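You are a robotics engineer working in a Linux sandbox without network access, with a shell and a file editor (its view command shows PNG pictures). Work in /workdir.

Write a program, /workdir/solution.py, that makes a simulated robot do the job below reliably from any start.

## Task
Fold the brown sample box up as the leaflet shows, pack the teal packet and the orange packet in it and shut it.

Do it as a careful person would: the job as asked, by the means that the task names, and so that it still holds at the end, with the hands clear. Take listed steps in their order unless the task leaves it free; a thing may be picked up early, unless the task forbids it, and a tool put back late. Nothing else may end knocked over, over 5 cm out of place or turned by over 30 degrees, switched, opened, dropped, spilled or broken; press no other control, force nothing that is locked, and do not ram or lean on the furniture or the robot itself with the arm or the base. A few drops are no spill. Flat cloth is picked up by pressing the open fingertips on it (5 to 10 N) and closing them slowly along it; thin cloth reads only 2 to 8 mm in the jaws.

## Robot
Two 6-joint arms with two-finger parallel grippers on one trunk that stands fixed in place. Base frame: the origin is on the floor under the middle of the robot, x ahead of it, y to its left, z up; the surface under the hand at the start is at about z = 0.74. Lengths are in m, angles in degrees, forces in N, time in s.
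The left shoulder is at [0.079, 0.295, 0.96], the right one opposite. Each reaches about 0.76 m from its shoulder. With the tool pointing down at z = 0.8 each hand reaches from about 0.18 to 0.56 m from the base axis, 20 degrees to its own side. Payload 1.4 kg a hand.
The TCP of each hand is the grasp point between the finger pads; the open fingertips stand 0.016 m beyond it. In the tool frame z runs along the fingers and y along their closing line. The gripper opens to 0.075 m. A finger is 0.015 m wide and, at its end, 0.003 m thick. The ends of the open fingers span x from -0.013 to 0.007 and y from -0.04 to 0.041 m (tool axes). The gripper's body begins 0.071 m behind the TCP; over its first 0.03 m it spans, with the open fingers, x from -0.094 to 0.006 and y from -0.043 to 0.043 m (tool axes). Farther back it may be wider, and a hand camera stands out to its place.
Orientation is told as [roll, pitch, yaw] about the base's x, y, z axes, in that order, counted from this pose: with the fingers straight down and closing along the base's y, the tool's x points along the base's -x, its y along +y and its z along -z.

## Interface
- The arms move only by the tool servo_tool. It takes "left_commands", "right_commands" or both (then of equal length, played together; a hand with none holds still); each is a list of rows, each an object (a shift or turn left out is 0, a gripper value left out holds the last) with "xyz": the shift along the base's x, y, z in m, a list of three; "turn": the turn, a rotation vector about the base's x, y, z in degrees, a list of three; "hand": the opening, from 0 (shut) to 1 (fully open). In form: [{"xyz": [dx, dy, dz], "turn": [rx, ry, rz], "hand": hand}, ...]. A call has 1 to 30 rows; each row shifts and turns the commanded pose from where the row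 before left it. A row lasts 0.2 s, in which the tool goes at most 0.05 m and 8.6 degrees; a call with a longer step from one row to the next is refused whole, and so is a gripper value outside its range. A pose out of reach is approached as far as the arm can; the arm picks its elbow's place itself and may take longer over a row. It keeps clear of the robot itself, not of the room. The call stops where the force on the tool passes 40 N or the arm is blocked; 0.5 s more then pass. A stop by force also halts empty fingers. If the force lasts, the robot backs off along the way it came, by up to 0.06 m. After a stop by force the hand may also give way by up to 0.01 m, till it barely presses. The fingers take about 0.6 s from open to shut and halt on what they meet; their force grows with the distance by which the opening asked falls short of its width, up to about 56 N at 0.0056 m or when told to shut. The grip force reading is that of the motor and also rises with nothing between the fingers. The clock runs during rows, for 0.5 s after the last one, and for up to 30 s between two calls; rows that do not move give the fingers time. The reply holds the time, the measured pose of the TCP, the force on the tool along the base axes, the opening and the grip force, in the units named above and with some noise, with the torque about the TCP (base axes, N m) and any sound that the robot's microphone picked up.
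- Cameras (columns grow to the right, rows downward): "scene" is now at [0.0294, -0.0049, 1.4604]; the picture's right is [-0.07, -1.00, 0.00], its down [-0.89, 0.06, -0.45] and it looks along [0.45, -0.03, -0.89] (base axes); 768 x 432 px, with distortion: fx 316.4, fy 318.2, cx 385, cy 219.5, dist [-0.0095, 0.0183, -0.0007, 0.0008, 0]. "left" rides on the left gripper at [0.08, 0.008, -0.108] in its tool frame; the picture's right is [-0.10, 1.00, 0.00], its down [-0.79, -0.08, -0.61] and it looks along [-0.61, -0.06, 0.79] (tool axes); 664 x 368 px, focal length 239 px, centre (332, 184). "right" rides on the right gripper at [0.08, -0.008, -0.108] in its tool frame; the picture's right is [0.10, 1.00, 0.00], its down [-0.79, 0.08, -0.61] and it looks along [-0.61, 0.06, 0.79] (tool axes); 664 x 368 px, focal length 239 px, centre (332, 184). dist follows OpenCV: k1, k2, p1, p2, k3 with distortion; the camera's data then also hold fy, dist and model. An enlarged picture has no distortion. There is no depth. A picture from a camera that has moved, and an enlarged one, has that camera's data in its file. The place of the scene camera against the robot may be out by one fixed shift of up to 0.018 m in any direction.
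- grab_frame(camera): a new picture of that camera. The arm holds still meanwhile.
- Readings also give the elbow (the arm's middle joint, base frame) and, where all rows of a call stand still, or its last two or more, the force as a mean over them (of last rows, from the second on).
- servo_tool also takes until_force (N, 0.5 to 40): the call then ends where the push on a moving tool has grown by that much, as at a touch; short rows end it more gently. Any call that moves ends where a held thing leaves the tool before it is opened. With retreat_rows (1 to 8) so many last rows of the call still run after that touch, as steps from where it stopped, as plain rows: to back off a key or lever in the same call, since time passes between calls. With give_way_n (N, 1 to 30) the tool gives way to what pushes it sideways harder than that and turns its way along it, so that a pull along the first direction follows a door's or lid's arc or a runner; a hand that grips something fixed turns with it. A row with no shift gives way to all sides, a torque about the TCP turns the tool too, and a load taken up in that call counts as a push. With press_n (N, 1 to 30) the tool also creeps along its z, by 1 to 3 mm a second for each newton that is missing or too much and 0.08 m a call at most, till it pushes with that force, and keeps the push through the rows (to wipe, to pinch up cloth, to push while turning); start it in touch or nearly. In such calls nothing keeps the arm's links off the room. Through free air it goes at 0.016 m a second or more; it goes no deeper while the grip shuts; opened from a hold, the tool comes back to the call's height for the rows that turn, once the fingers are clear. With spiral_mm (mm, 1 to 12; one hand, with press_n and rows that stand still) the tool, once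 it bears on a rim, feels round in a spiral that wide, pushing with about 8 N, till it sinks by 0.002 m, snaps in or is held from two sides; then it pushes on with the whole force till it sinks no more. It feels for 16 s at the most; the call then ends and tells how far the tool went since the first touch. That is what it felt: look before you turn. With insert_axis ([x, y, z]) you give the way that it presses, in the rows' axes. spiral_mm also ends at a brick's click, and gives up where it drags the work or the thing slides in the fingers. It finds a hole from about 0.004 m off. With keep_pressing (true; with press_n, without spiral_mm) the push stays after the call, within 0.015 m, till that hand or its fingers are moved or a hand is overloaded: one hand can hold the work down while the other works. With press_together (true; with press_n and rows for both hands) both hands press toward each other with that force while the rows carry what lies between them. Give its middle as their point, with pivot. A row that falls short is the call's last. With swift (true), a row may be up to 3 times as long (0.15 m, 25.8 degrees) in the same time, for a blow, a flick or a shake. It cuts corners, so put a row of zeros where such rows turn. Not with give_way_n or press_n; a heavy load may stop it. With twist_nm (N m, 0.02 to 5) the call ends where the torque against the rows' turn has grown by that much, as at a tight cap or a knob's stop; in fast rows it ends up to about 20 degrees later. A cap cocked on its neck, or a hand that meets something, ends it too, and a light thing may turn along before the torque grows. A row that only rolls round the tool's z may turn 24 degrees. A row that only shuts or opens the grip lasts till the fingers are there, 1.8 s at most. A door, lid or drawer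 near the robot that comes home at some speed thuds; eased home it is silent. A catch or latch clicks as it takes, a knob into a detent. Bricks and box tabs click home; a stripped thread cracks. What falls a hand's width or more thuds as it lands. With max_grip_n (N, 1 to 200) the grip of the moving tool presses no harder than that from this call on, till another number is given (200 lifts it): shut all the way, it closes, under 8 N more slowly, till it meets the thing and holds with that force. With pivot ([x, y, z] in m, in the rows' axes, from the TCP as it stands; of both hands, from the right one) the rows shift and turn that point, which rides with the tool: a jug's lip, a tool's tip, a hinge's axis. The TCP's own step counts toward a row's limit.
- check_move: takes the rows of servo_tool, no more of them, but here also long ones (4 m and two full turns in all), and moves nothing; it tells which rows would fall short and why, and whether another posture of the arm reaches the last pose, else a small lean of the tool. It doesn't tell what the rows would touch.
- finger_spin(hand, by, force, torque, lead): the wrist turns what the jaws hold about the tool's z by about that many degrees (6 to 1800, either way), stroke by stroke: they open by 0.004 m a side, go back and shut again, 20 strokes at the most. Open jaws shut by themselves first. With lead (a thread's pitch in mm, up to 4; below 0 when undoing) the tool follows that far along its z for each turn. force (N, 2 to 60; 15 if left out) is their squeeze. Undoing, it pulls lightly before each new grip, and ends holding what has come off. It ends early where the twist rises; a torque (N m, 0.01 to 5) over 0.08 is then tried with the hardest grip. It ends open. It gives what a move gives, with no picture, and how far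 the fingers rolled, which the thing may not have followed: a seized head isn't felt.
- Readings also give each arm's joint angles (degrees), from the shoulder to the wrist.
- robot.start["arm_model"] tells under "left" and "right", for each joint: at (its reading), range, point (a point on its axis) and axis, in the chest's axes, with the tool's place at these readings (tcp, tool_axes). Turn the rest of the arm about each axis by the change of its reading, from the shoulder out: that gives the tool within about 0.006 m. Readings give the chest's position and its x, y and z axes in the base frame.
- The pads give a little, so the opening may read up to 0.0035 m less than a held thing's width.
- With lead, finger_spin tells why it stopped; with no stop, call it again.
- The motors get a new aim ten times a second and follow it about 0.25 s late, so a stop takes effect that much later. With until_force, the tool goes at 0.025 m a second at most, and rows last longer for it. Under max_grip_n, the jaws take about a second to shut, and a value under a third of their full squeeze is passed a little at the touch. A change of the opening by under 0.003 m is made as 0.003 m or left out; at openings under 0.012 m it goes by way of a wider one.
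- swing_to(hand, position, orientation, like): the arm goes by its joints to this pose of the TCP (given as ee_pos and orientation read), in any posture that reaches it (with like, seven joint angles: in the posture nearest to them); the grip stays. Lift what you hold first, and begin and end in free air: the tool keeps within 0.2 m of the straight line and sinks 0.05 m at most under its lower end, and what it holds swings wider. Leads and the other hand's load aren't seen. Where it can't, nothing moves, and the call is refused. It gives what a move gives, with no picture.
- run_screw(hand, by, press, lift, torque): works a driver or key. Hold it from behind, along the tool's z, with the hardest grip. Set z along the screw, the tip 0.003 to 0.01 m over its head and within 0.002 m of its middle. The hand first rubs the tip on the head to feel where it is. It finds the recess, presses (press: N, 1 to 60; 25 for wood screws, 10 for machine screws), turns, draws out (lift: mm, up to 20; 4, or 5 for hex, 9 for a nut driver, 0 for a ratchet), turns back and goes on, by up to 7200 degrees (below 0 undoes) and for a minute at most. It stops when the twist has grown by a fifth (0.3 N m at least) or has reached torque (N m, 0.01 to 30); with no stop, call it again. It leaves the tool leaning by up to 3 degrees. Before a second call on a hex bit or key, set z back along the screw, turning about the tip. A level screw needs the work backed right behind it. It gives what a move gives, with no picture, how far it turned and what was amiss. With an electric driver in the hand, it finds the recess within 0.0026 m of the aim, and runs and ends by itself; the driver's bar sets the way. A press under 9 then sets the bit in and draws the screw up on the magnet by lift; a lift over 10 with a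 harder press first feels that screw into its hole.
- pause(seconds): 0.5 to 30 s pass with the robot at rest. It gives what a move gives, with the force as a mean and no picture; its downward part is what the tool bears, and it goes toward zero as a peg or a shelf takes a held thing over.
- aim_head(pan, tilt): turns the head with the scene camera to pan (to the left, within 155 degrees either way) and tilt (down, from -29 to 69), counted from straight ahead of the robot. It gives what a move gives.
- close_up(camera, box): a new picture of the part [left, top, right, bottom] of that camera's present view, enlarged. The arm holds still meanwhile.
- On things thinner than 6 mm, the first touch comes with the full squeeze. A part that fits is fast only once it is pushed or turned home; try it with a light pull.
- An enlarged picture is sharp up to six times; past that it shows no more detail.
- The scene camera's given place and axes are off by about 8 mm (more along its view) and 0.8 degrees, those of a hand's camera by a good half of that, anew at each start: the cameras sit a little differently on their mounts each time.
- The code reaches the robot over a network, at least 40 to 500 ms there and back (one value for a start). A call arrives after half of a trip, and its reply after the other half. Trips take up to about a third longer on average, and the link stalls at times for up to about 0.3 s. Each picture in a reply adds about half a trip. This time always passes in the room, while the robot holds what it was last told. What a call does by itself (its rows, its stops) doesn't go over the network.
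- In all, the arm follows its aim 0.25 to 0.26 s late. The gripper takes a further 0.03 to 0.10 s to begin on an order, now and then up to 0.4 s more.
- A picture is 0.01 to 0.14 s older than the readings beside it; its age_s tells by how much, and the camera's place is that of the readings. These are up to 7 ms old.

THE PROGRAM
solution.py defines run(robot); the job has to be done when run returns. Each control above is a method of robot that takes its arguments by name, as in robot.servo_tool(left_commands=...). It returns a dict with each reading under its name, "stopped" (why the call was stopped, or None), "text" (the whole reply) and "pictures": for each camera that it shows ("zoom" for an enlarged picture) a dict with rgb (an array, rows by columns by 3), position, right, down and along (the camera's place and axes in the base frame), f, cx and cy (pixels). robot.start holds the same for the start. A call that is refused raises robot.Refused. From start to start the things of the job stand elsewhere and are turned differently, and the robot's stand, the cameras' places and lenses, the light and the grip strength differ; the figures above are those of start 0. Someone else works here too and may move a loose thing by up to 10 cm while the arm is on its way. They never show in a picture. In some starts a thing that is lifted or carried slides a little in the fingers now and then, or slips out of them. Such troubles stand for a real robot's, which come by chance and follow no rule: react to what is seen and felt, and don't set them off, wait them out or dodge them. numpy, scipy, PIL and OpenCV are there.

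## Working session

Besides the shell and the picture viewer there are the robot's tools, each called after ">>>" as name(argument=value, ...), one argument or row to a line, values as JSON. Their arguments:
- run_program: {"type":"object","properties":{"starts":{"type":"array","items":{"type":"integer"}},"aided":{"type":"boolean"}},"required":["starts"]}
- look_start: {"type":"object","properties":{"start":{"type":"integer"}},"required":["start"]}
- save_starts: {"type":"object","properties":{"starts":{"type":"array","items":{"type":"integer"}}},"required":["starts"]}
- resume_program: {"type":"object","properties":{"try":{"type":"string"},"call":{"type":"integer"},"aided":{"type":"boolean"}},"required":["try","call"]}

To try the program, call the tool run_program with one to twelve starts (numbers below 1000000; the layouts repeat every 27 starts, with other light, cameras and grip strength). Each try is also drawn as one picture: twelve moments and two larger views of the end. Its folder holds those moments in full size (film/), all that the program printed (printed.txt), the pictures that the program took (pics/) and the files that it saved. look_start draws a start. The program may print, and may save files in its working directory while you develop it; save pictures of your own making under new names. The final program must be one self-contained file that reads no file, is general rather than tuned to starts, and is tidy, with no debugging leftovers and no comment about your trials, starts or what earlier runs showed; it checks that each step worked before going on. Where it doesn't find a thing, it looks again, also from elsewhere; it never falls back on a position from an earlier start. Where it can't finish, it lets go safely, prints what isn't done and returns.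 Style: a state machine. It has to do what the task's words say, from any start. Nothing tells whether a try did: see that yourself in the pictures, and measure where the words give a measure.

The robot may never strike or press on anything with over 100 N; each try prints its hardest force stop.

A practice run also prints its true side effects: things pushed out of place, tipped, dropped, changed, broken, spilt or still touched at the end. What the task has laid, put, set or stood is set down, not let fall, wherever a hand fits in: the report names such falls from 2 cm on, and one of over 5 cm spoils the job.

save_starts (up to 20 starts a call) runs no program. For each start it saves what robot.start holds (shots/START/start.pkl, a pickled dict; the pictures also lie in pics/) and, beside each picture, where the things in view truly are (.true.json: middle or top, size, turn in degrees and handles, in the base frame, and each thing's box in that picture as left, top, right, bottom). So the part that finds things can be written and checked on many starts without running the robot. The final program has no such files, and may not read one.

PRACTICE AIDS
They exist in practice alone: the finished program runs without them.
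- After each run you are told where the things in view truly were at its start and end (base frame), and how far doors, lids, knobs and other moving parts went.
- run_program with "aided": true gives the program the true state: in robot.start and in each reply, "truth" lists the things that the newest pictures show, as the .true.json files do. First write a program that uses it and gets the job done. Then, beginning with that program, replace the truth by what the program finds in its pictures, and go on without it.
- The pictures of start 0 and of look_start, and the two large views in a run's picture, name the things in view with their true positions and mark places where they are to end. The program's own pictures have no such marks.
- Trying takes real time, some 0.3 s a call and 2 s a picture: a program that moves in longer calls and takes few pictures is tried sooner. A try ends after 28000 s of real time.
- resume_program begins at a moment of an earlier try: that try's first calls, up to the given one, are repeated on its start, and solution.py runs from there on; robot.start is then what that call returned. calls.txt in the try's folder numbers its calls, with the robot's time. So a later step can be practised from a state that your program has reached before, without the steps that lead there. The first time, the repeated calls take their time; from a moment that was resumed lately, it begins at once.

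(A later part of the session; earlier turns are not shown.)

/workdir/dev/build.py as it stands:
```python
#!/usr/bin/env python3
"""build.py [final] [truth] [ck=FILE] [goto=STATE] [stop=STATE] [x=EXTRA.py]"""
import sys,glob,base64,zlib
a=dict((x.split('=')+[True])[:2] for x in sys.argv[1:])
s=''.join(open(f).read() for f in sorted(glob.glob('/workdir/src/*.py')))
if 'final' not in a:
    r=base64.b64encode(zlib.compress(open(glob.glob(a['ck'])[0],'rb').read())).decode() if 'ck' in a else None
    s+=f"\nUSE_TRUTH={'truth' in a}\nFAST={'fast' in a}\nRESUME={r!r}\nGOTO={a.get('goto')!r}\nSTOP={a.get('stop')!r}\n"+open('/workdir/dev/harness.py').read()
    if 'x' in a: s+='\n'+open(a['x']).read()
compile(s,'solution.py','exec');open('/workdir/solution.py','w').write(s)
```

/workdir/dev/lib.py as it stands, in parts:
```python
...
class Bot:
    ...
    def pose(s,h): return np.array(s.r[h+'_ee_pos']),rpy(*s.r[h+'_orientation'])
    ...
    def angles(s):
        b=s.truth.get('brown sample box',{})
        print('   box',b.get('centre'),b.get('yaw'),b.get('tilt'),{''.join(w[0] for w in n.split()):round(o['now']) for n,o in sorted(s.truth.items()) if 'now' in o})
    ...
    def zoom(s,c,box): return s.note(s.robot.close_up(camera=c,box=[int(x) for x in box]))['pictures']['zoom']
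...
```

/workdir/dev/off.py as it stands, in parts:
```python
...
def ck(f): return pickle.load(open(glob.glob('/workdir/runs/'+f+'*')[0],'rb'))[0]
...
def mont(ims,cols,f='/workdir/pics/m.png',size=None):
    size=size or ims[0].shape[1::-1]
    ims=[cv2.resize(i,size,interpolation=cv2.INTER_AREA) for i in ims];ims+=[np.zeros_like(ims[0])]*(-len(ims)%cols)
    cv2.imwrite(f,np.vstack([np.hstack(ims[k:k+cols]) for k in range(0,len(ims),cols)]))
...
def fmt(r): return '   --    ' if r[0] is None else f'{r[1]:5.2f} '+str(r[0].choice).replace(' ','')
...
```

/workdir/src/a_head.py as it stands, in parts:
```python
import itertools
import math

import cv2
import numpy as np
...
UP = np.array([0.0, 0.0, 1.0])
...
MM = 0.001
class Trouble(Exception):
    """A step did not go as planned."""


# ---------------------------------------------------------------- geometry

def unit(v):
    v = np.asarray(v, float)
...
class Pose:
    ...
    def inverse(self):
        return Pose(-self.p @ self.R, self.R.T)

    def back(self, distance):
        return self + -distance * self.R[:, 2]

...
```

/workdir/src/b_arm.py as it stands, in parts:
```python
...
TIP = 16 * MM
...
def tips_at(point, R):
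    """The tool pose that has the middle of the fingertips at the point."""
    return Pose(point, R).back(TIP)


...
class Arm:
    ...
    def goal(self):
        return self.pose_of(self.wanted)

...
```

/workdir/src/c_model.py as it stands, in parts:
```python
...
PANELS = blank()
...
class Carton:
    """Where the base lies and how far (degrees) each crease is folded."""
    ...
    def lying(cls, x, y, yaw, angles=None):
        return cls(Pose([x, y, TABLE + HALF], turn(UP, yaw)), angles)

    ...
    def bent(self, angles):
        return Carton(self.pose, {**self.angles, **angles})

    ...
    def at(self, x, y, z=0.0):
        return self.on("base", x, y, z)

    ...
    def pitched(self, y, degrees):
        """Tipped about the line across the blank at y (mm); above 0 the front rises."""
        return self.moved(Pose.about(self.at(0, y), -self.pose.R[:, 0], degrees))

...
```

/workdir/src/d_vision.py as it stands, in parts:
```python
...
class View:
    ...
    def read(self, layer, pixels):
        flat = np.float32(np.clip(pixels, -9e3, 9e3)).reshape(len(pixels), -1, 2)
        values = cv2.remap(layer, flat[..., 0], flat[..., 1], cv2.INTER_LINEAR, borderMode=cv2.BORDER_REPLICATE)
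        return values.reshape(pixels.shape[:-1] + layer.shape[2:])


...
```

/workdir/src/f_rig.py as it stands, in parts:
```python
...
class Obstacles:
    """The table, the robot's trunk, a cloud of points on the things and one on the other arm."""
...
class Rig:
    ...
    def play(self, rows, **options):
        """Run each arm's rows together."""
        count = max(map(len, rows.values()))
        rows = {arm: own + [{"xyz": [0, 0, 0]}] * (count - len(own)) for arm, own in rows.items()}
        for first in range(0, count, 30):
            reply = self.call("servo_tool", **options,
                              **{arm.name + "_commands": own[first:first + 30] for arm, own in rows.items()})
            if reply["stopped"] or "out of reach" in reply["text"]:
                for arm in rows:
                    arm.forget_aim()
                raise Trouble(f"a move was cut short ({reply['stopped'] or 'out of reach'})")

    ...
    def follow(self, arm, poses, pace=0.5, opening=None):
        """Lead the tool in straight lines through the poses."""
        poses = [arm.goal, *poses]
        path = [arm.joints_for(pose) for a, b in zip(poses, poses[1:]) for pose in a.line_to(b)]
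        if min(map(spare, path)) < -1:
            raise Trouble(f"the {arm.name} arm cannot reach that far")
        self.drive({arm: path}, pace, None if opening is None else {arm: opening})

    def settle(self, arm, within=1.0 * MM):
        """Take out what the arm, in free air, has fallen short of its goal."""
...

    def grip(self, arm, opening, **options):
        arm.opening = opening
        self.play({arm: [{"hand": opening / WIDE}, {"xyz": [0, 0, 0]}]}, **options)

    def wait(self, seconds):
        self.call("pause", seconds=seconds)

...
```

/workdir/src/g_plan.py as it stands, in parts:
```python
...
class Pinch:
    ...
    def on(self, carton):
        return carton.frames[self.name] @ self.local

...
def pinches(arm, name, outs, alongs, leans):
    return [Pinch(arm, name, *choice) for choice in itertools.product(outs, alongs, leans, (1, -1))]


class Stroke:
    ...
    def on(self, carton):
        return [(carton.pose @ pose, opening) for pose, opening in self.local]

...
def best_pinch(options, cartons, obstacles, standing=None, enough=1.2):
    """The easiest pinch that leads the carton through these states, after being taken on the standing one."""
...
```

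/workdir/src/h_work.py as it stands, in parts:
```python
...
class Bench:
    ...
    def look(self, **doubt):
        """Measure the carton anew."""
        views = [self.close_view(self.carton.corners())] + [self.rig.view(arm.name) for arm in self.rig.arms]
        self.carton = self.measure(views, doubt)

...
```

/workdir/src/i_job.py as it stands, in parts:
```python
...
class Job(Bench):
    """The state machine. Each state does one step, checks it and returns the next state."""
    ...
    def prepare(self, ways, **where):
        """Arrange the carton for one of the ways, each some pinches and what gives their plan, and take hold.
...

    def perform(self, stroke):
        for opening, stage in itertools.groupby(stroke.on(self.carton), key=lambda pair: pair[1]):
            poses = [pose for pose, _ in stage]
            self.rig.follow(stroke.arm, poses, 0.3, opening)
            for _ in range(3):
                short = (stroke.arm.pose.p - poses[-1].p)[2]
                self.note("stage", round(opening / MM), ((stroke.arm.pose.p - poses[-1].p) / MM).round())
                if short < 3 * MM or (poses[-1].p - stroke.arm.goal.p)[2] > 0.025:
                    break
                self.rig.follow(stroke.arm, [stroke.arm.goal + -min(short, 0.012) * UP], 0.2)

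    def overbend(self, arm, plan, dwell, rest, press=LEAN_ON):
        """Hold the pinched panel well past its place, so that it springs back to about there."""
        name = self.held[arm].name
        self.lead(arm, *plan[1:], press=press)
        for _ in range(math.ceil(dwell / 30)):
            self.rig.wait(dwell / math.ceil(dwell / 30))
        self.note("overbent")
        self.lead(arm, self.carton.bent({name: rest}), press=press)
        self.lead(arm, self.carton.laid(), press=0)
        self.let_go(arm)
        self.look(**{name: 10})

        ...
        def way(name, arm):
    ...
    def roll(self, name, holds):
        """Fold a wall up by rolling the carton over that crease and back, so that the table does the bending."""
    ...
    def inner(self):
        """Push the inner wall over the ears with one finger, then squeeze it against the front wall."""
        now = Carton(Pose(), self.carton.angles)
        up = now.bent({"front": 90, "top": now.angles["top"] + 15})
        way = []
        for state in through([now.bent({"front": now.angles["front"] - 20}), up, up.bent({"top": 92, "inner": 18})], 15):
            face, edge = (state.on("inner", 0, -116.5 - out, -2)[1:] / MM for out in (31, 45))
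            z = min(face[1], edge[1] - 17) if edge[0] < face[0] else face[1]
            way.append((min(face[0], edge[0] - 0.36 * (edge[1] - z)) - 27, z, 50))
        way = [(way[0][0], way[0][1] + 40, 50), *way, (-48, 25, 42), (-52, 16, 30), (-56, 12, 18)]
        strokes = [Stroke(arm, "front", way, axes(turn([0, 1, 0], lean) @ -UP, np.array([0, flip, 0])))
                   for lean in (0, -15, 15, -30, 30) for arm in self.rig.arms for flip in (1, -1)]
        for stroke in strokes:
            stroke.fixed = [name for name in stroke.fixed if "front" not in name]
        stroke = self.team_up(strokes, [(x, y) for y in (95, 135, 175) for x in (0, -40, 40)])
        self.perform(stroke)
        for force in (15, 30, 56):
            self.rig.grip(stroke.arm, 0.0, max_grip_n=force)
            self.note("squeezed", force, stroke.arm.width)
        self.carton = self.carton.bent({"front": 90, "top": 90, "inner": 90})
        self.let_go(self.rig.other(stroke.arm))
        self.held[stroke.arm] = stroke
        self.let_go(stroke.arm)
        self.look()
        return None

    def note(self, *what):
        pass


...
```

View /workdir/start0/pics/000_scene.png

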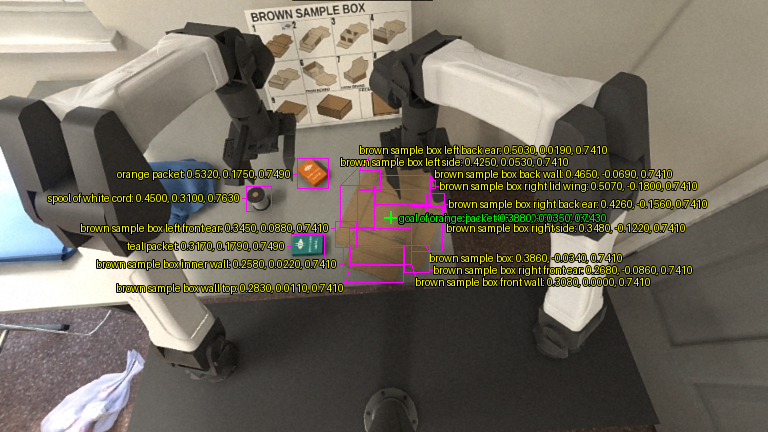

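```bash
cd /workdir; cat dev/harness.py; cat dev/x.py; ls pics | head -80
```

```text
# ======================= dev harness
import pickle, sys, types, base64, zlib, traceback, io, time
np.set_printoptions(precision=3, suppress=True, linewidth=220)
TN={'side+':'right side','side-':'left side','front ear+':'right front ear','front ear-':'left front ear','back ear+':'right back ear','back ear-':'left back ear','front':'front wall','top':'wall top','inner':'inner wall','back':'back wall','lid':'lid','flap':'lid flap','wing+':'right lid wing','wing-':'left lid wing'}
SHORT={n:''.join(w[0] for w in n.rstrip('+-').split())+(n[-1] if n[-1] in '+-' else '') for n in HINGES};SHORT['flap']='fl'
_m=types.ModuleType('sol');sys.modules['sol']=_m
for _k,_v in list(globals().items()):
    if isinstance(_v,type) and _v.__module__==Pose.__module__ and _k!='Pose': _v.__module__='sol';setattr(_m,_k,_v)
Pose.__module__='sol';_m.Pose=Pose
def _getstate(v): return {k:x for k,x in v.__dict__.items() if k not in('tint','card','layers')}
def _setstate(v,d):
    v.__dict__.update(d)
    pic={'rgb':v.rgb,'right':v.R[:,0],'down':v.R[:,1],'along':v.R[:,2],'position':v.position,'f':v.f[0],'fy':v.f[1],'cx':v.middle[0]+.5,'cy':v.middle[1]+.5}
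    w=View(pic,v.grey);v.tint,v.card,v.layers=w.tint,w.card,w.layers
View.__getstate__=_getstate;View.__setstate__=_setstate
class Spy:
    def __init__(s,robot,n=0,truth=None):
        s.robot,s.n,s.truth,s.start,s.Refused=robot,n,truth or {},robot.start,robot.Refused;s.fresh=set();s.last=robot.start;s.see(robot.start)
    def see(s,r):
        if 'truth' in r: s.fresh=set()
        for o in r.get('truth',[]): k=o['name'].replace('brown sample box ','');s.truth[k]=o;s.fresh.add(k)
    def __getattr__(s,name):
        def f(**a):
            r=getattr(s.robot,name)(**a);s.n+=1;s.see(r)
            if 'left_ee_pos' in r: s.last=r
            extra=[l for l in r['text'].split('\n') if any(w in l.lower() for w in('sound','click','thud','reach','short','stop','heard'))]
            if r['stopped'] or extra: print('   !!',s.n,name,r['stopped'],extra)
            return r
        return f
def true_carton(spy,guess):
    T=spy.truth
    if 'brown sample box' not in T: return guess
    ang={n:T[t]['now'] if t in T else guess.angles[n] for n,t in TN.items()}
    b=T['brown sample box'];A=[np.zeros(3)];B=[np.array(b['centre'])];a=[];bb=[]
    for n in('side+','side-','front','back'):
        if TN[n] in spy.fresh:
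            o=T[TN[n]];A.append(PANELS[n].pivot);B.append(np.array(o['pivot']));a.append(PANELS[n].axis*.08);bb.append(np.array(o['axis'])*.08)
    if len(A)<3: return Carton.lying(*b['centre'][:2],b['yaw'],ang)
    A,B=np.array(A),np.array(B)
    R=Rotation.align_vectors(np.vstack([B-B.mean(0),bb]),np.vstack([A-A.mean(0),a]))[0].as_matrix()
    p=B.mean(0)-R@A.mean(0)
    if b['tilt']<.7 and p[2]<.7425: return Carton.lying(*p[:2],heading(R[:,0]),ang)
    return Carton(Pose(p,R),ang)
def tell(c): return f"({c.pose.p[0]:.3f},{c.pose.p[1]:.3f},{c.pose.p[2]:.3f}) yaw {c.yaw:.1f} tilt {np.degrees(np.arccos(min(1,c.pose.R[2,2]))):.1f} "+' '.join(f'{SHORT[n]}={a:.0f}' for n,a in c.angles.items() if abs(a)>.7)
def _note(job,*what):
    spy=job.rig.robot
    if what[0]=='calibration':
        c=what[1];v=c.state*c.DOUBT
        print('  cal',len(c.sightings),'L',v[:6].round(1),(v[6:9]*1e3).round(1),'R',v[12:18].round(1),(v[18:21]*1e3).round(1),'head',(v[24:27]*1e3).round(1),'miss',np.linalg.norm(c.misfit(c.state)[33:].reshape(-1,6),axis=1).round(1))
        what=('cal blank',tell(c.carton))
    print(f" [{spy.n} t={spy.last['time_s']:.0f}]",*what,'| T '+tell(true_carton(spy,job.carton)) if spy.truth and job.carton and what[0] not in('pinch','pin','arrange') else '')
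Job.note=_note
def hands(job):
    for a in job.rig.arms:
        print('    ',a.name[0],'err',((a.pose.p-a.goal.p)*1e3).round(1),np.degrees(twist_of(a.pose.R@a.goal.R.T)).round(1),'w',a.width,'F',job.rig.robot.last[a.name+'_contact_force'])
_measure=Job.measure
def measure(job,views,*a,**k):
    spy=job.rig.robot;t=true_carton(spy,job.carton)
    pickle.dump((views,job.carton,a,k,t,set(spy.fresh)),open(f'obs_{spy.n:04d}.pkl','wb'))
    if USE_TRUTH:
        print(f' [{spy.n}] look: expected',tell(job.carton),'\n        truth   ',tell(t));return t
    c=_measure(job,views,*a,**k)
    print(f' [{spy.n}] look: seen ',tell(c),'\n        truth',tell(t) if spy.truth else '');return c
Job.measure=measure
if FAST:
    def look(job,*a,**k):
        t=true_carton(job.rig.robot,job.carton);d=t.pose.apart(job.carton.pose)
        print(f' [{job.rig.robot.n}] look d={d[0]*1e3:.0f}mm',tell(t));job.carton=t
    Job.look=look
_cal=Calibration.__init__
def cal_init(s,rig,carton):
    if USE_TRUTH:
        T=rig.robot.truth['brown sample box'];carton=TRUE0[0];s.DOUBT=np.r_[s.DOUBT[:30],.0005,.0005,.2]
    _cal(s,rig,carton)
Calibration.__init__=cal_init
TRUE0=[None]
def save(job,label):
    spy=job.rig.robot;job.rig.robot=None;ov=job.overview
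    if ov is not None:
        job.overview=types.SimpleNamespace(**{k:getattr(ov,k) for k in('camera','position','R','f','middle','size')})
    pickle.dump((job,label,spy.n,spy.truth),open(f'ck_{spy.n:04d}_{label}.pkl','wb'));job.rig.robot=spy;job.overview=ov
    print(f"=== {spy.n} t={spy.last['time_s']:.0f} {label}")
def load(robot):
    job,label,n,truth=pickle.loads(zlib.decompress(base64.b64decode(RESUME)));job.rig.robot=Spy(robot,n,truth)
    ov=View.__new__(View);ov.__dict__.update(job.overview.__dict__);job.overview=ov
    fresh=Job(robot)
    for k,v in fresh.__dict__.items(): job.__dict__.setdefault(k,v)
    return job,label
def run(robot):
    if RESUME: job,label=load(robot);state=getattr(job,GOTO or label)
    else:
        job=Job(Spy(robot));state=job.survey
        if USE_TRUTH: TRUE0[0]=true_carton(job.rig.robot,Carton.lying(0,0,0))
    try:
        while state:
            state=state()
            save(job,state.__name__ if state else 'end')
            if state and state.__name__==STOP: break
    except Exception:
        traceback.print_exc(file=sys.stdout);hands(job)
def ear(self,name,arm,tilt,press,dwell,top=150):
    down=1 if name in("front ear+","back ear-") else -1
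    options = pinches(arm, name, [45], [0, -6 * down], down * np.array([90, 75, 105]))
    end=1 if 'back' in name else -1
    def plan_for(c):
        c0=c.bent({PANELS[name].parent: 89})
        return [c0,c0.pitched(58*end,-tilt*end),c0.bent({name:top}).pitched(58*end,-tilt*end)]
    self.arrange(lambda carton: best_pinch(options, plan_for(carton), self.surroundings(), carton, 0.9)[1],range(-210,-59,10))
    self.let_go(self.rig.other(arm))
    plan=self.grasp(options,plan_for(self.carton))
    self.lead(arm,plan[1],press=press);hands(self);self.note('pitched')
    self.lead(arm,plan[2],press=press);hands(self);self.note('bent')
    if dwell: self.rig.wait(dwell)
    self.lead(arm,plan[2].bent({name:88}),press=press);self.note('back')
    self.lead(arm,self.carton.laid(),press=0)
    self.let_go(arm);self.look()
def exp(self):
    self.look()
    ear(self,'back ear-',self.right,3,6*MM,15)
Job.exp=exp
m.png
m2.png
```

View /workdir/runs/044_start0/film.png

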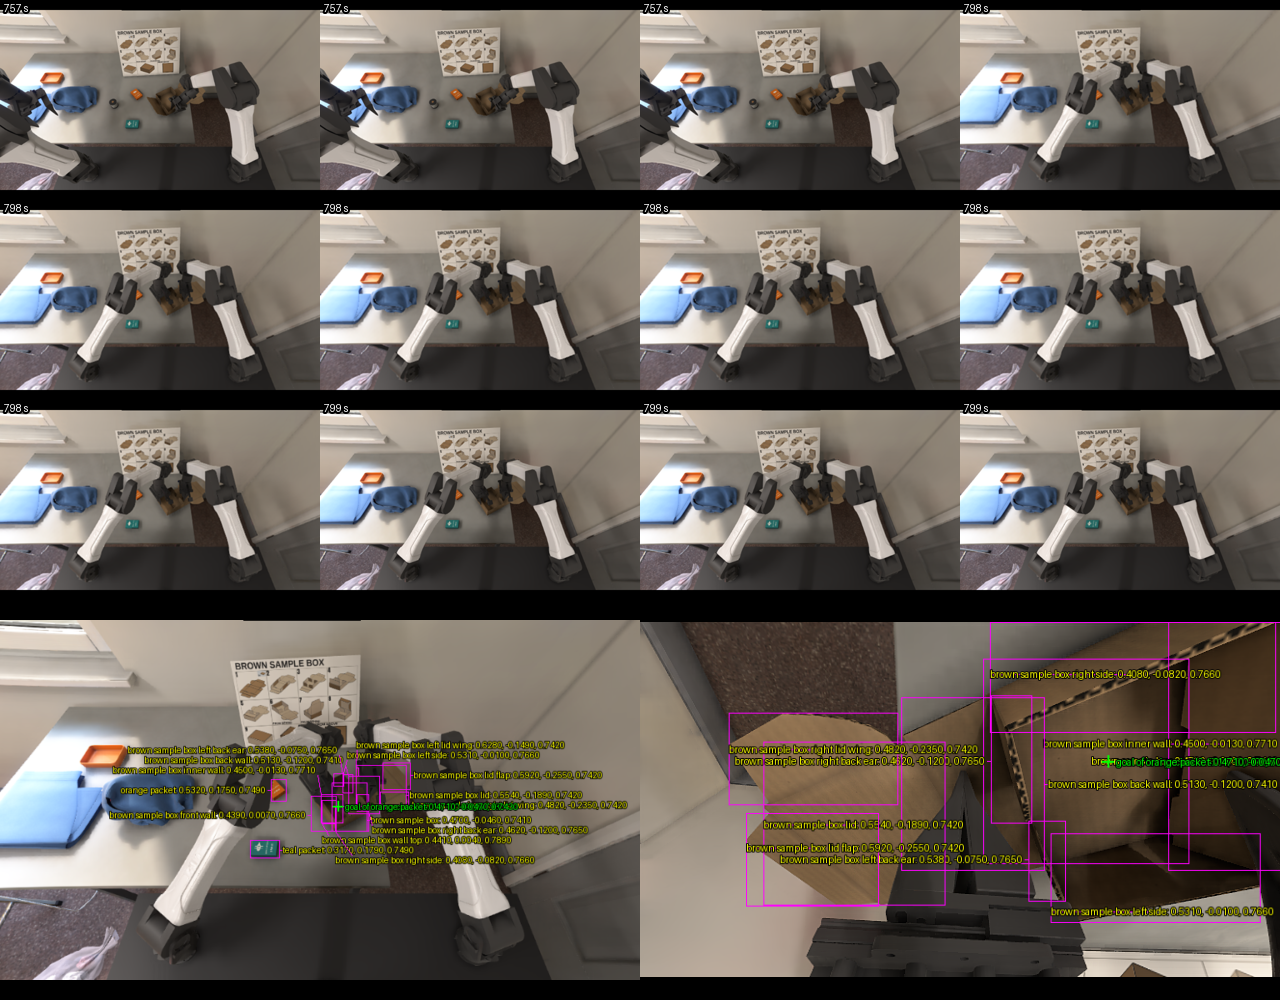

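```bash
cd /workdir; python3 - <<'E'
import re
p='src/a_head.py';s=open(p).read()
s=s.replace('''    """A step did not go as planned."""
''','''    """A step did not go as planned."""


class Slipped(Trouble):
    """What was between the fingers has left them."""
''').replace("import math\n","import math\nfrom contextlib import suppress\n")
open(p,'w').write(s)
p='src/f_rig.py';s=open(p).read()
s=s.replace('''                raise Trouble(f"a move was cut short ({reply['stopped'] or 'out of reach'})")''','''                why = reply["stopped"] or "out of reach"
                raise (Slipped if "held thing" in why else Trouble)(f"a move was cut short ({why})")''')
s=s.replace('''    def grip(self, arm, opening, **options):''','''    def bear_down(self, arm, pose, most=0.03):
        """Reach the height of a pose against what resists, by aiming at most that much lower."""
        lead = 0.0
        for _ in range(6):
            with suppress(Slipped):
                self.follow(arm, [pose + -lead * UP], 0.25)
                short = (arm.pose.p - pose.p)[2]
                if short < 2 * MM or lead >= most:
                    break
                lead = min(most, lead + min(1.5 * short, 0.012))

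    def grip(self, arm, opening, **options):''')
open(p,'w').write(s)
p='src/i_job.py';s=open(p).read()
a=s.index("    def perform(");b=s.index("    def overbend(")
s=s[:a]+'''    def perform(self, stroke):
        arm = stroke.arm
        for opening, stage in itertools.groupby(stroke.on(self.carton), key=lambda pair: pair[1]):
            poses = [pose for pose, _ in stage]
            with suppress(Slipped):
                if opening != arm.opening:
                    self.rig.grip(arm, opening, max_grip_n=15)
                self.note("grip", arm.width)
                self.rig.follow(arm, poses, 0.3)
            self.rig.bear_down(arm, poses[-1])
            self.note("stage", round(opening / MM), ((arm.pose.p - poses[-1].p) @ self.carton.pose.R / MM).round(), ((arm.goal.p - poses[-1].p) / MM).round())

'''+s[b:]
s=s.replace("- 27, z, 50))","- 25, z, 46))").replace("way = [(way[0][0], way[0][1] + 40, 50), *way, (-48, 25, 42), (-52, 16, 30), (-56, 12, 18)]","way = [(way[0][0], way[0][1] + 40, 46), *way, (-50, 27, 46), (-46, 22, 32), (-47, 8, 26)]")
open(p,'w').write(s)
E
python3 dev/build.py truth fast ck=runs/041_start0/ck_0298* goto=inner
```

```text
(no output)
```

>>> resume_program(
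  try="041_start0",
  call=298,
  aided=true,
)

```text
start 0: the program ran to its end; ended at 811 s after 28 calls; force stops 0; side effects: none; picture: runs/045_start0/film.png
truly, at the start (base frame, m): brown sample box middle [0.386, -0.034, 0.741], turned -114.0 degrees; teal packet middle [0.317, 0.179, 0.749], turned -1.0 degrees; brown sample box inside top [0.388, -0.035, 0.743], turned -114.0 degrees; orange packet middle [0.532, 0.175, 0.749], turned -48.0 degrees; brown sample box right side middle [0.348, -0.122, 0.741], turned to -0.0 degrees (shut 90.0, open 0.0); brown sample box right front ear middle [0.268, -0.086, 0.741], turned to -0.0 degrees (shut 90.0, open 0.0); spool of white cord middle [0.45, 0.31, 0.763], turned 180.0 degrees; brown sample box front wall middle [0.308, 0.0, 0.741], turned to -0.0 degrees (shut 90.0, open 0.0); brown sample box wall top middle [0.283, 0.011, 0.741], turned to -0.0 degrees (shut 90.0, open 0.0); brown sample box right back ear middle [0.426, -0.156, 0.741], turned to 0.0 degrees (shut 90.0, open 0.0); brown sample box inner wall middle [0.258, 0.022, 0.741], turned to 0.0 degrees (shut 90.0, open 0.0); brown sample box left front ear middle [0.345, 0.088, 0.741], turned to -0.0 degrees (shut 90.0, open 0.0); brown sample box back wall middle [0.465, -0.069, 0.741], turned to -0.0 degrees (shut 90.0, open 0.0); brown sample box left side middle [0.425, 0.053, 0.741], turned to -0.0 degrees (shut 90.0, open 0.0); brown sample box left back ear middle [0.503, 0.019, 0.741], turned to 0.0 degrees (shut 90.0, open 0.0); brown sample box right lid wing middle [0.507, -0.18, 0.741], turned to 0.0 degrees (shut 90.0, open 0.0)
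truly, at the end (base frame, m): brown sample box middle [0.476, -0.057, 0.742], turned -149.0 degrees; teal packet middle [0.317, 0.179, 0.749], turned -1.0 degrees; brown sample box inside top [0.477, -0.058, 0.743], turned -149.0 degrees; orange packet middle [0.532, 0.175, 0.749], turned -48.0 degrees; brown sample box wall top middle [0.446, -0.007, 0.79], turned to 77.7 degrees (shut 90.0, open 0.0); brown sample box inner wall middle [0.448, -0.01, 0.767], turned to 101.3 degrees (shut 90.0, open 0.0); brown sample box front wall middle [0.444, -0.004, 0.766], turned to 89.5 degrees (shut 90.0, open 0.0); brown sample box right back ear middle [0.468, -0.132, 0.766], turned to 85.8 degrees (shut 90.0, open 0.0); brown sample box back wall middle [0.52, -0.13, 0.742], turned to -0.0 degrees (shut 90.0, open 0.0); brown sample box left side middle [0.538, -0.02, 0.766], turned to 88.6 degrees (shut 90.0, open 0.0); brown sample box left back ear middle [0.545, -0.085, 0.766], turned to 86.8 degrees (shut 90.0, open 0.0); brown sample box right side middle [0.414, -0.094, 0.766], turned to 88.6 degrees (shut 90.0, open 0.0); brown sample box lid middle [0.561, -0.199, 0.741], turned to -0.0 degrees (shut 90.0, open 0.0); brown sample box right lid wing middle [0.49, -0.245, 0.742], turned to 1.3 degrees (shut 90.0, open 0.0); brown sample box left lid wing middle [0.635, -0.158, 0.742], turned to 0.1 degrees (shut 90.0, open 0.0); brown sample box lid flap middle [0.6, -0.264, 0.742], turned to 0.7 degrees (shut 90.0, open 0.0)
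truly, parts that move: brown sample box right side turns from 90 (shut) to 0 (open) degrees: -0 at the start, -0 to 90.5 on the way, 88.6 at the end; brown sample box right front ear turns from 90 (shut) to 0 (open) degrees: -0 at the start, -0 to 98.2 on the way, 89.6 at the end; brown sample box front wall turns from 90 (shut) to 0 (open) degrees: -0 at the start, -0 to 90.8 on the way, 89.5 at the end; brown sample box wall top turns from 90 (shut) to 0 (open) degrees: -0 at the start, -0 to 98.2 on the way, 77.7 at the end; brown sample box right back ear turns from 90 (shut) to 0 (open) degrees: 0 at the start, 0 to 85.9 on the way, 85.8 at the end; brown sample box inner wall turns from 90 (shut) to 0 (open) degrees: 0 at the start, 0 to 105 on the way, 101.3 at the end; brown sample box left front ear turns from 90 (shut) to 0 (open) degrees: -0 at the start, -0 to 98.2 on the way, 89.6 at the end; brown sample box back wall turns from 90 (shut) to 0 (open) degrees: -0 at the start, -0 to 1.6 on the way, -0 at the end
 [298 t=759] pinch left 1.63 
 [305] look d=0mm (0.470,-0.046,0.741) yaw -149.5 tilt 0.0 s+=84 fe+=86 be+=86 s-=86 fe-=90 be-=87 f=50 t=1 i=1 w+=1
 [310 t=782] grip 0.0458 | T (0.470,-0.046,0.741) yaw -149.5 tilt 0.0 s+=84 fe+=86 be+=86 s-=86 fe-=90 be-=87 f=50 t=1 i=1 w+=1
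 [315 t=794] stage 46 [-4.  8. -4.] [  0.   0. -18.] | T (0.470,-0.046,0.741) yaw -149.5 tilt 0.0 s+=90 fe+=93 be+=86 s-=90 fe-=93 be-=87 f=91 t=98 i=24 w+=1
   !! 316 servo_tool stopped in row 2 (left hand): the held thing left the tool; the commanded pose is now the measured one ['stopped in row 2 (left hand): the held thing left the tool; the commanded pose is now the measured one']
 [317 t=798] stage 32 [-2. -2. -1.] [0. 0. 0.] | T (0.470,-0.047,0.744) yaw -149.4 tilt 1.6 s+=90 fe+=91 be+=86 s-=90 fe-=91 be-=87 f=90 t=98 i=47 b=2 w+=1
   !! 318 servo_tool stopped in row 2 (left hand): the held thing left the tool; the commanded pose is now the measured one ['stopped in row 2 (left hand): the held thing left the tool; the commanded pose is now the measured one']
 [320 t=802] stage 26 [-1. -2.  2.] [-0. -0. -6.] | T (0.471,-0.049,0.741) yaw -149.0 tilt 0.0 s+=90 fe+=90 be+=86 s-=90 fe-=90 be-=87 f=90 t=98 i=59 w+=1
 [321 t=804] squeezed 15 0.0234 | T (0.471,-0.050,0.741) yaw -149.2 tilt 0.0 s+=90 fe+=90 be+=86 s-=90 fe-=90 be-=87 f=89 t=94 i=66 w+=1
 [322 t=805] squeezed 30 0.0129 | T (0.474,-0.055,0.741) yaw -149.3 tilt 0.0 s+=88 fe+=90 be+=86 s-=88 fe-=90 be-=87 f=90 t=70 i=105 w+=1
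 [323 t=806] squeezed 56 0.0084 | T (0.476,-0.057,0.741) yaw -149.2 tilt 0.0 s+=89 fe+=90 be+=86 s-=89 fe-=90 be-=87 f=90 t=76 i=104 w+=1
 [326] look d=12mm (0.476,-0.057,0.741) yaw -149.2 tilt 0.0 s+=89 fe+=90 be+=86 s-=89 fe-=90 be-=87 f=90 t=78 i=101 w+=1
=== 326 t=811 end
```

```bash
cd /workdir; ls runs/00*/pics | head -40; ls runs/045_start0/film; tail -5 runs/045_start0/calls.txt | cut -c1-300
```

```text
runs/002_start0/pics:
000_left.json
000_left.png
000_right.json
000_right.png
000_scene.json
000_scene.png
003_scene.json
003_scene.png
004_zoom.json
004_zoom.png

runs/003_start0/pics:
000_left.json
000_left.png
000_right.json
000_right.png
000_scene.json
000_scene.png
003_zoom.json
003_zoom.png
004_zoom.json
004_zoom.png
005_zoom.json
005_zoom.png
006_zoom.json
006_zoom.png
008_zoom.json
008_zoom.png
009_zoom.json
009_zoom.png
010_zoom.json
010_zoom.png

runs/004_start0/pics:
000_left.json
000_left.png
000_right.json
000_right.png
000_scene.json
00_757s.png
01_757s.png
02_757s.png
03_798s.png
04_798s.png
05_798s.png
06_798s.png
07_798s.png
08_798s.png
09_811s.png
10_811s.png
11_811s.png
322 804.8 s servo_tool
323 806.0 s servo_tool
324 807.8 s servo_tool
325 809.7 s servo_tool
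326 811.3 s servo_tool
```

```bash
cd /workdir; python3 -c "
exec(open('dev/off.py').read())
ims=[cv2.imread(f) for f in sorted(glob.glob('runs/003_start0/pics/*zoom.png'))]
print([i.shape for i in ims]); mont(ims[:6],2,size=(768,432))"
```

```text
[(435, 768, 3), (435, 768, 3), (435, 768, 3), (435, 768, 3), (435, 768, 3), (435, 768, 3), (435, 768, 3)]
```

View /workdir/pics/m.png

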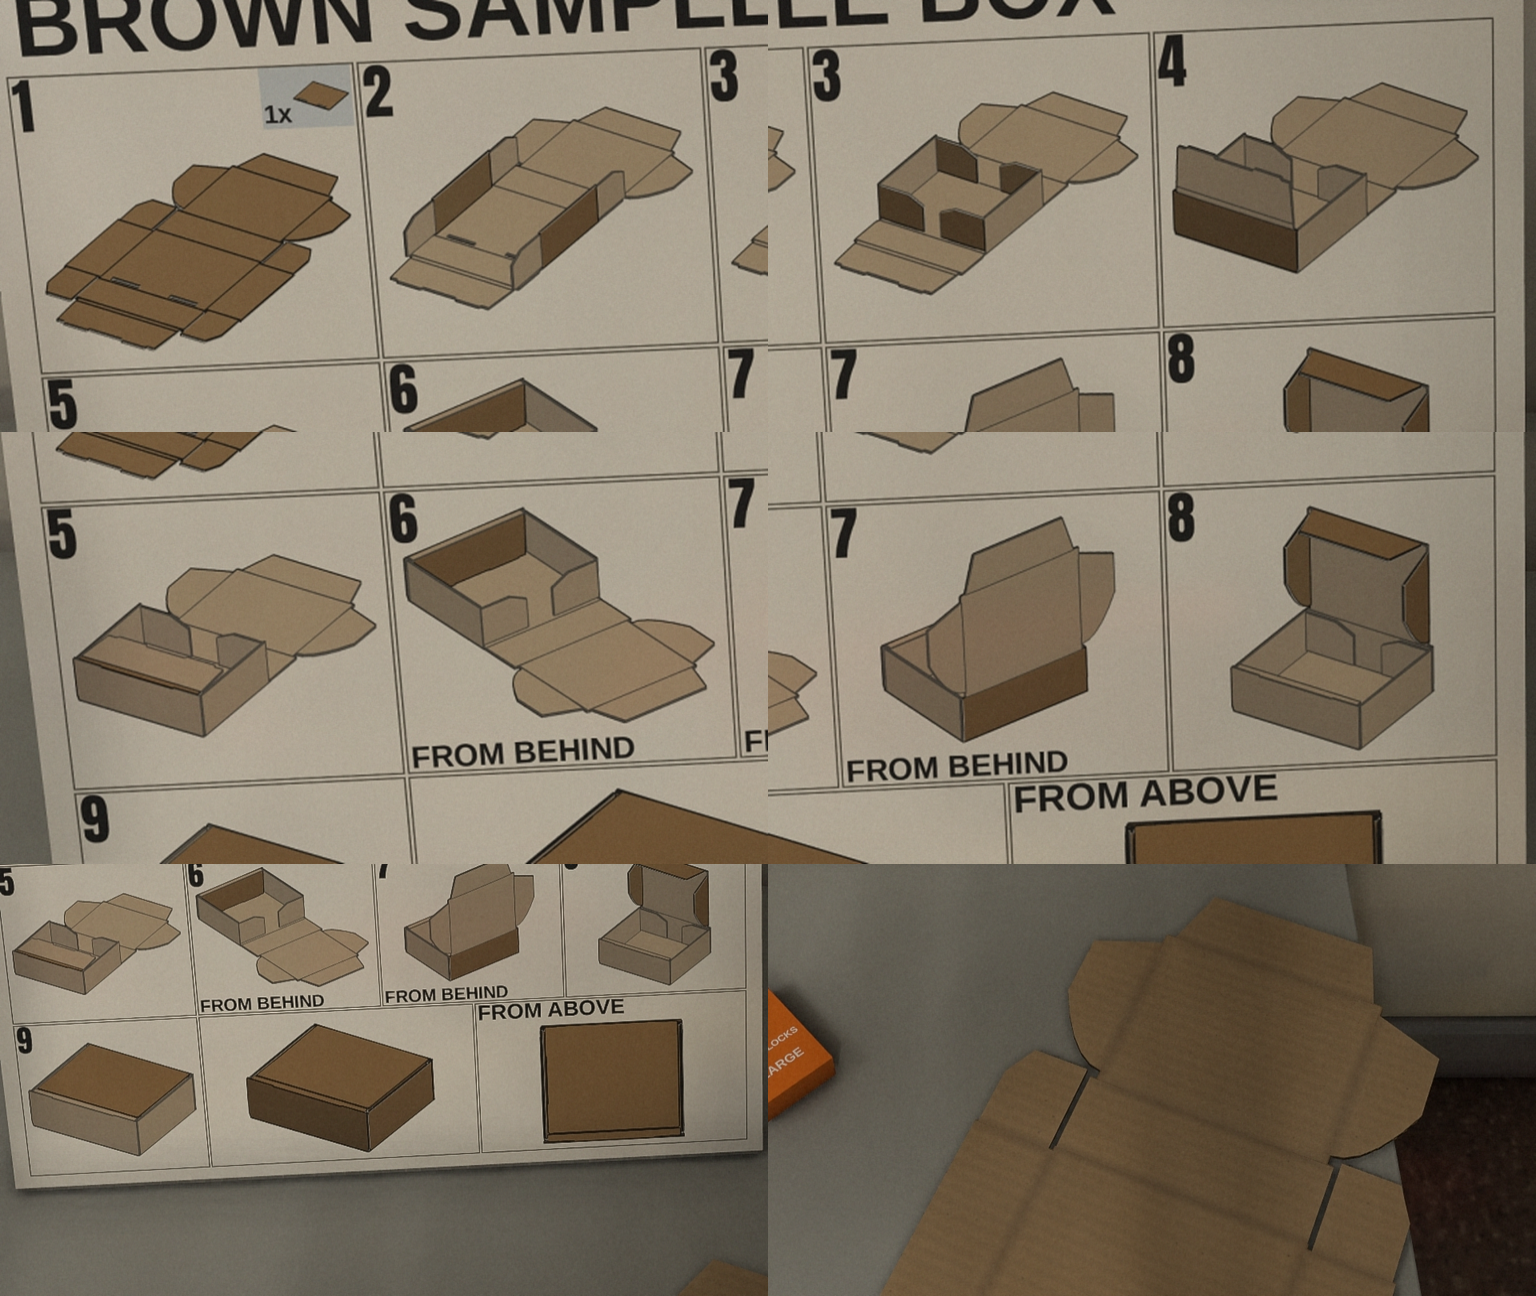

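```bash
cd /workdir; cat > dev/x.py <<'E'
def exp(self):
    arm=self.left;self.look()
    R=arm.goal.R
    self.rig.follow(arm,[tips_at(self.carton.at(0,-58,70),R)]);self.rig.grip(arm,0.0);self.rig.settle(arm)
    for z in (48,40,32,24,16):
        self.rig.follow(arm,[tips_at(self.carton.at(0,-57,z),R)],.2)
        self.note('press',z,(self.carton.pose.inverse()(arm.pose([0,0,TIP]))/MM).round(1),self.rig.robot.last['left_contact_force'])
    self.rig.wait(5);self.note('held');print(self.rig.robot.last['text'][:600])
    self.rig.follow(arm,[tips_at(self.carton.at(0,-57,80),R)],.4);self.look()
Job.exp=exp
E
python3 dev/build.py truth fast ck=runs/045_start0/ck_0326* goto=exp x=dev/x.py
```

```text
(no output)
```

>>> resume_program(
  try="045_start0",
  call=326,
  aided=true,
)

```text
start 0: the program ran to its end; ended at 833 s after 13 calls; force stops 0; side effects: none; picture: runs/046_start0/film.png
truly, at the start (base frame, m): brown sample box middle [0.386, -0.034, 0.741], turned -114.0 degrees; teal packet middle [0.317, 0.179, 0.749], turned -1.0 degrees; brown sample box inside top [0.388, -0.035, 0.743], turned -114.0 degrees; orange packet middle [0.532, 0.175, 0.749], turned -48.0 degrees; brown sample box right side middle [0.348, -0.122, 0.741], turned to -0.0 degrees (shut 90.0, open 0.0); brown sample box right front ear middle [0.268, -0.086, 0.741], turned to -0.0 degrees (shut 90.0, open 0.0); spool of white cord middle [0.45, 0.31, 0.763], turned 180.0 degrees; brown sample box front wall middle [0.308, 0.0, 0.741], turned to -0.0 degrees (shut 90.0, open 0.0); brown sample box wall top middle [0.283, 0.011, 0.741], turned to -0.0 degrees (shut 90.0, open 0.0); brown sample box right back ear middle [0.426, -0.156, 0.741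], turned to 0.0 degrees (shut 90.0, open 0.0); brown sample box inner wall middle [0.258, 0.022, 0.741], turned to 0.0 degrees (shut 90.0, open 0.0); brown sample box left front ear middle [0.345, 0.088, 0.741], turned to -0.0 degrees (shut 90.0, open 0.0); brown sample box back wall middle [0.465, -0.069, 0.741], turned to -0.0 degrees (shut 90.0, open 0.0); brown sample box left side middle [0.425, 0.053, 0.741], turned to -0.0 degrees (shut 90.0, open 0.0); brown sample box left back ear middle [0.503, 0.019, 0.741], turned to 0.0 degrees (shut 90.0, open 0.0); brown sample box right lid wing middle [0.507, -0.18, 0.741], turned to 0.0 degrees (shut 90.0, open 0.0)
truly, at the end (base frame, m): brown sample box middle [0.476, -0.057, 0.742], turned -149.0 degrees; teal packet middle [0.317, 0.179, 0.749], turned -1.0 degrees; brown sample box inside top [0.477, -0.059, 0.743], turned -149.0 degrees; orange packet middle [0.532, 0.175, 0.749], turned -48.0 degrees; brown sample box wall top middle [0.446, -0.007, 0.79], turned to 81.5 degrees (shut 90.0, open 0.0); brown sample box right back ear middle [0.468, -0.132, 0.766], turned to 85.8 degrees (shut 90.0, open 0.0); brown sample box inner wall middle [0.448, -0.01, 0.767], turned to 97.5 degrees (shut 90.0, open 0.0); brown sample box front wall middle [0.444, -0.004, 0.766], turned to 89.5 degrees (shut 90.0, open 0.0); brown sample box back wall middle [0.52, -0.131, 0.742], turned to -0.0 degrees (shut 90.0, open 0.0); brown sample box left back ear middle [0.545, -0.085, 0.766], turned to 86.8 degrees (shut 90.0, open 0.0); brown sample box right side middle [0.414, -0.094, 0.766], turned to 88.8 degrees (shut 90.0, open 0.0); brown sample box left side middle [0.538, -0.02, 0.766], turned to 88.8 degrees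 (shut 90.0, open 0.0); brown sample box lid middle [0.561, -0.2, 0.741], turned to -0.0 degrees (shut 90.0, open 0.0); brown sample box right lid wing middle [0.49, -0.246, 0.742], turned to 1.3 degrees (shut 90.0, open 0.0); brown sample box left lid wing middle [0.635, -0.159, 0.742], turned to 0.1 degrees (shut 90.0, open 0.0); brown sample box lid flap middle [0.6, -0.265, 0.742], turned to 0.7 degrees (shut 90.0, open 0.0)
truly, parts that move: brown sample box right side turns from 90 (shut) to 0 (open) degrees: -0 at the start, -0 to 90.5 on the way, 88.8 at the end; brown sample box right front ear turns from 90 (shut) to 0 (open) degrees: -0 at the start, -0 to 98.2 on the way, 89.6 at the end; brown sample box front wall turns from 90 (shut) to 0 (open) degrees: -0 at the start, -0 to 90.8 on the way, 89.5 at the end; brown sample box wall top turns from 90 (shut) to 0 (open) degrees: -0 at the start, -0 to 98.2 on the way, 81.5 at the end; brown sample box right back ear turns from 90 (shut) to 0 (open) degrees: 0 at the start, 0 to 85.9 on the way, 85.8 at the end; brown sample box inner wall turns from 90 (shut) to 0 (open) degrees: 0 at the start, 0 to 105 on the way, 97.5 at the end; brown sample box left front ear turns from 90 (shut) to 0 (open) degrees: -0 at the start, -0 to 98.2 on the way, 89.6 at the end; brown sample box back wall turns from 90 (shut) to 0 (open) degrees: -0 at the start, -0 to 1.6 on the way, -0 at the end
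 [326] look d=0mm (0.476,-0.057,0.741) yaw -149.2 tilt 0.0 s+=89 fe+=90 be+=86 s-=89 fe-=90 be-=87 f=90 t=78 i=101 w+=1
   !! 333 servo_tool None ['heard: click, click']
 [333 t=820] press 48 [  1.4 -60.   49.9] [10.0, -5.5, 6.4] | T (0.476,-0.057,0.741) yaw -149.2 tilt 0.0 s+=89 fe+=90 be+=86 s-=89 fe-=90 be-=87 f=90 t=82 i=98 w+=1
 [334 t=821] press 40 [  1.6 -59.3  49.4] [8.5, -5.5, 9.6] | T (0.476,-0.057,0.741) yaw -149.2 tilt 0.0 s+=89 fe+=90 be+=86 s-=89 fe-=90 be-=87 f=90 t=82 i=98 w+=1
 [335 t=822] press 32 [  1.7 -59.1  49. ] [5.5, -3.1, 10.3] | T (0.476,-0.057,0.741) yaw -149.2 tilt 0.0 s+=89 fe+=91 be+=86 s-=89 fe-=91 be-=87 f=90 t=82 i=98 w+=1
 [336 t=823] press 24 [  1.4 -59.3  48.1] [-8.1, 6.9, 11.7] | T (0.476,-0.057,0.741) yaw -149.2 tilt 0.0 s+=89 fe+=91 be+=86 s-=89 fe-=91 be-=87 f=90 t=82 i=98 w+=1
 [337 t=825] press 16 [  1.7 -58.9  47.8] [-1.5, 3.7, 13.1] | T (0.476,-0.057,0.741) yaw -149.2 tilt 0.0 s+=89 fe+=91 be+=86 s-=89 fe-=91 be-=87 f=91 t=82 i=98 w+=1
 [338 t=830] held | T (0.476,-0.057,0.741) yaw -149.2 tilt 0.0 s+=89 fe+=91 be+=86 s-=89 fe-=91 be-=87 f=91 t=82 i=98 w+=1
time_s: 830.5
left_ee_pos: [0.4434, -0.013, 0.807]
left_orientation: [-1.2, 0.5, 29.0]
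left_contact_force: [-0.2, 1.3, 15.3]
left_mean force: [0.02, 1.18, 14.03]
left_ft_torque: [0.26, 0.04, 0.0]
left_gripper_width: 0.0
left_grip_force: 38.1
left_joint angles: [34.3, 64.6, 0.0, 45.2, 69.4, 89.0, 63.4]
left_elbow: [0.2729, 0.1542, 1.073]
right_ee_pos: [0.4912, -0.1344, 0.8309]
right_orientation: [1.1, -3.2, -3.6]
right_contact_force: [2.3, 0.5, -1.5]
right_mean force: [2.1, 0.62, -1.84]
right_ft_torque: [0.05, -0.09, 0.02]
right_gripper_width: 0.0
right_grip_force: 41.7
right_joint angles: [19.
 [339] look d=0mm (0.476,-0.057,0.741) yaw -149.1 tilt 0.0 s+=89 fe+=90 be+=86 s-=89 fe-=90 be-=87 f=90 t=82 i=98 w+=1
=== 339 t=832 end
```

```bash
cd /workdir; python3 - <<'E'
p='src/i_job.py';s=open(p).read()
a=s.index("    def note(")
s=s[:a]+'''    def back(self):
        self.roll("back", [pinches(arm, name, [23], [0, -25, 25], [0, -15, 15, -30, 30, -45, 45])
                           for arm in (self.right, self.left) for name in ("side+", "side-")])
        return self.lid_flaps

    def lid_flaps(self):
        """Turn in a wing or the flap, with the carton tipped back so that the table bears the lid."""
        def way(name, arm, peak):
            def plan_for(carton):
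                lean = carton.angles["back"] + carton.angles["lid"]
                return [carton] + [carton.pitched(61.5, lean * part).bent({name: angle})
                                   for part, angle in ((0.5, max(20, carton.angles[name])), (1, 75), (1, peak))]

            end = {"wing+": -1, "wing-": 1, "flap": 1}[name]
            return pinches(arm, name, [20], end * np.array([0, 15, 25]), end * np.array([0, 15, -15, 30, -30, 45])), plan_for

        wings = [name for name in ("wing+", "wing-") if self.carton.angles[name] < 83]
        ways = [way(name, arm, 150 if wings else 100) for name in wings or ["flap"] for arm in (self.right, self.left)]
        self.overbend(*self.prepare(ways), 20 if wings else 0, 88 if wings else 52, 6 * MM)
        return self.lid_flaps if wings else None

'''+s[a:]
open(p,'w').write(s)
E
cat > dev/e1.py <<'E'
exec(open('/workdir/dev/off.py').read())
j=ck('046_start0/ck_0339')
print(PANELS['wing+'].axis,PANELS['wing+'].pivot)
c0=j.carton.bent({'back':50})
def way(name, arm, peak):
    def plan_for(carton):
        lean = carton.angles["back"] + carton.angles["lid"]
        return [carton] + [carton.pitched(61.5, lean * part).bent({name: angle}) for part, angle in ((0.5, 20), (1, 75), (1, peak))]+[carton.pitched(61.5,lean).bent({name:peak*.58}),carton.bent({name:peak*.58})]
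    end = {"wing+": -1, "wing-": 1, "flap": 1}[name]
    return pinches(arm, name, [20], end * np.array([0, 15, 25]), end * np.array([0, 15, -15, 30, -30, 45,-45])), plan_for
ob=Obstacles((0.2,-0.18))
for x,y in ((.38,-.08),(.38,0.02),(.46,-.05)):
  print(x,y)
  for yaw in range(-180,180,30):
    out=[]
    for name,peak,other in (('wing+',150,{'wing-':88}),('wing-',150,{'wing+':88}),('flap',100,{'wing+':88,'wing-':88})):
      c=Carton.lying(x,y,yaw,{**c0.angles,**other})
      for arm in (j.left,j.right):
        o,pf=way(name,arm,peak);out.append(fmt(best_pinch(o,pf(c),ob,c,1.0)).ljust(20))
    print(f'{yaw:5d}',*out)
E
time python3 dev/e1.py
```

```text
[ 0. -1.  0.] [0.067 0.166 0.   ]
0.38 -0.08
 -180    --                   --                   --                   --                   --                 2.00 (20,0,0,1)    
 -150    --                   --                   --                   --                   --                 2.00 (20,0,-30,1)  
 -120    --                   --                   --                   --                   --                   --               
  -90    --                   --                   --                   --                   --                   --               
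  -60    --                   --                   --                   --                   --                   --               
  -30    --                   --                   --                   --                 1.88 (20,0,15,-1)      --               
    0    --                   --                   --                   --                 2.00 (20,0,15,-1)      --               
   30    --                   --                   --                   --                -0.27 (20,15,-15,-1)    --               
   60    --                   --                   --                   --                   --                   --               
   90    --                   --                   --                   --                   --                   --               
  120    --                   --                   --                   --                   --                   --               
  150    --                   --                   --                   --                   --                -0.56 (20,25,30,1)  
0.38 0.02
 -180    --                   --                   --                   --                   --                 1.65 (20,0,0,1)    
 -150    --                   --                   --                   --                   --                 1.44 (20,0,-15,1)  
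 -120    --                   --                   --                   --                   --                   --               
  -90    --                   --                   --                   --                   --                   --               
  -60    --                   --                   --                   --                   --                   --               
  -30    --                   --                   --                   --                 2.00 (20,0,30,-1)      --               
    0    --                   --                   --                   --                 1.82 (20,0,0,-1)       --               
   30    --                   --                   --                   --                 0.45 (20,25,-15,-1)    --               
   60    --                   --                   --                   --                   --                   --               
   90    --                   --                   --                   --                   --                   --               
  120    --                   --                   --                   --                   --                   --               
  150    --                   --                   --                   --                   --                -0.56 (20,25,30,1)  
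0.46 -0.05
 -180    --                   --                   --                   --                   --                 1.04 (20,0,0,1)    
 -150    --                   --                   --                   --                   --                 2.00 (20,0,-45,1)  
 -120    --                   --                   --                   --                   --                   --               
  -90    --                   --                   --                   --                   --                   --               
  -60    --                   --                   --                   --                   --                   --               
  -30    --                   --                   --                   --                 2.00 (20,0,30,-1)      --               
    0    --                   --                   --                   --                 2.00 (20,0,15,-1)      --               
   30    --                   --                   --                   --                 1.17 (20,15,30,-1)   0.09 (20,25,45,-1) 
   60    --                   --                   --                   --                 0.37 (20,25,-45,1)     --               
   90    --                   --                   --                -0.57 (20,0,-15,1)      --                   --               
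  120    --                   --                   --                 0.02 (20,0,-30,1)      --                   --               
  150    --                   --                   --                   --                   --                 1.26 (20,0,0,1)    
real	0m6.101s
user	0m5.862s
sys	0m0.110s
```

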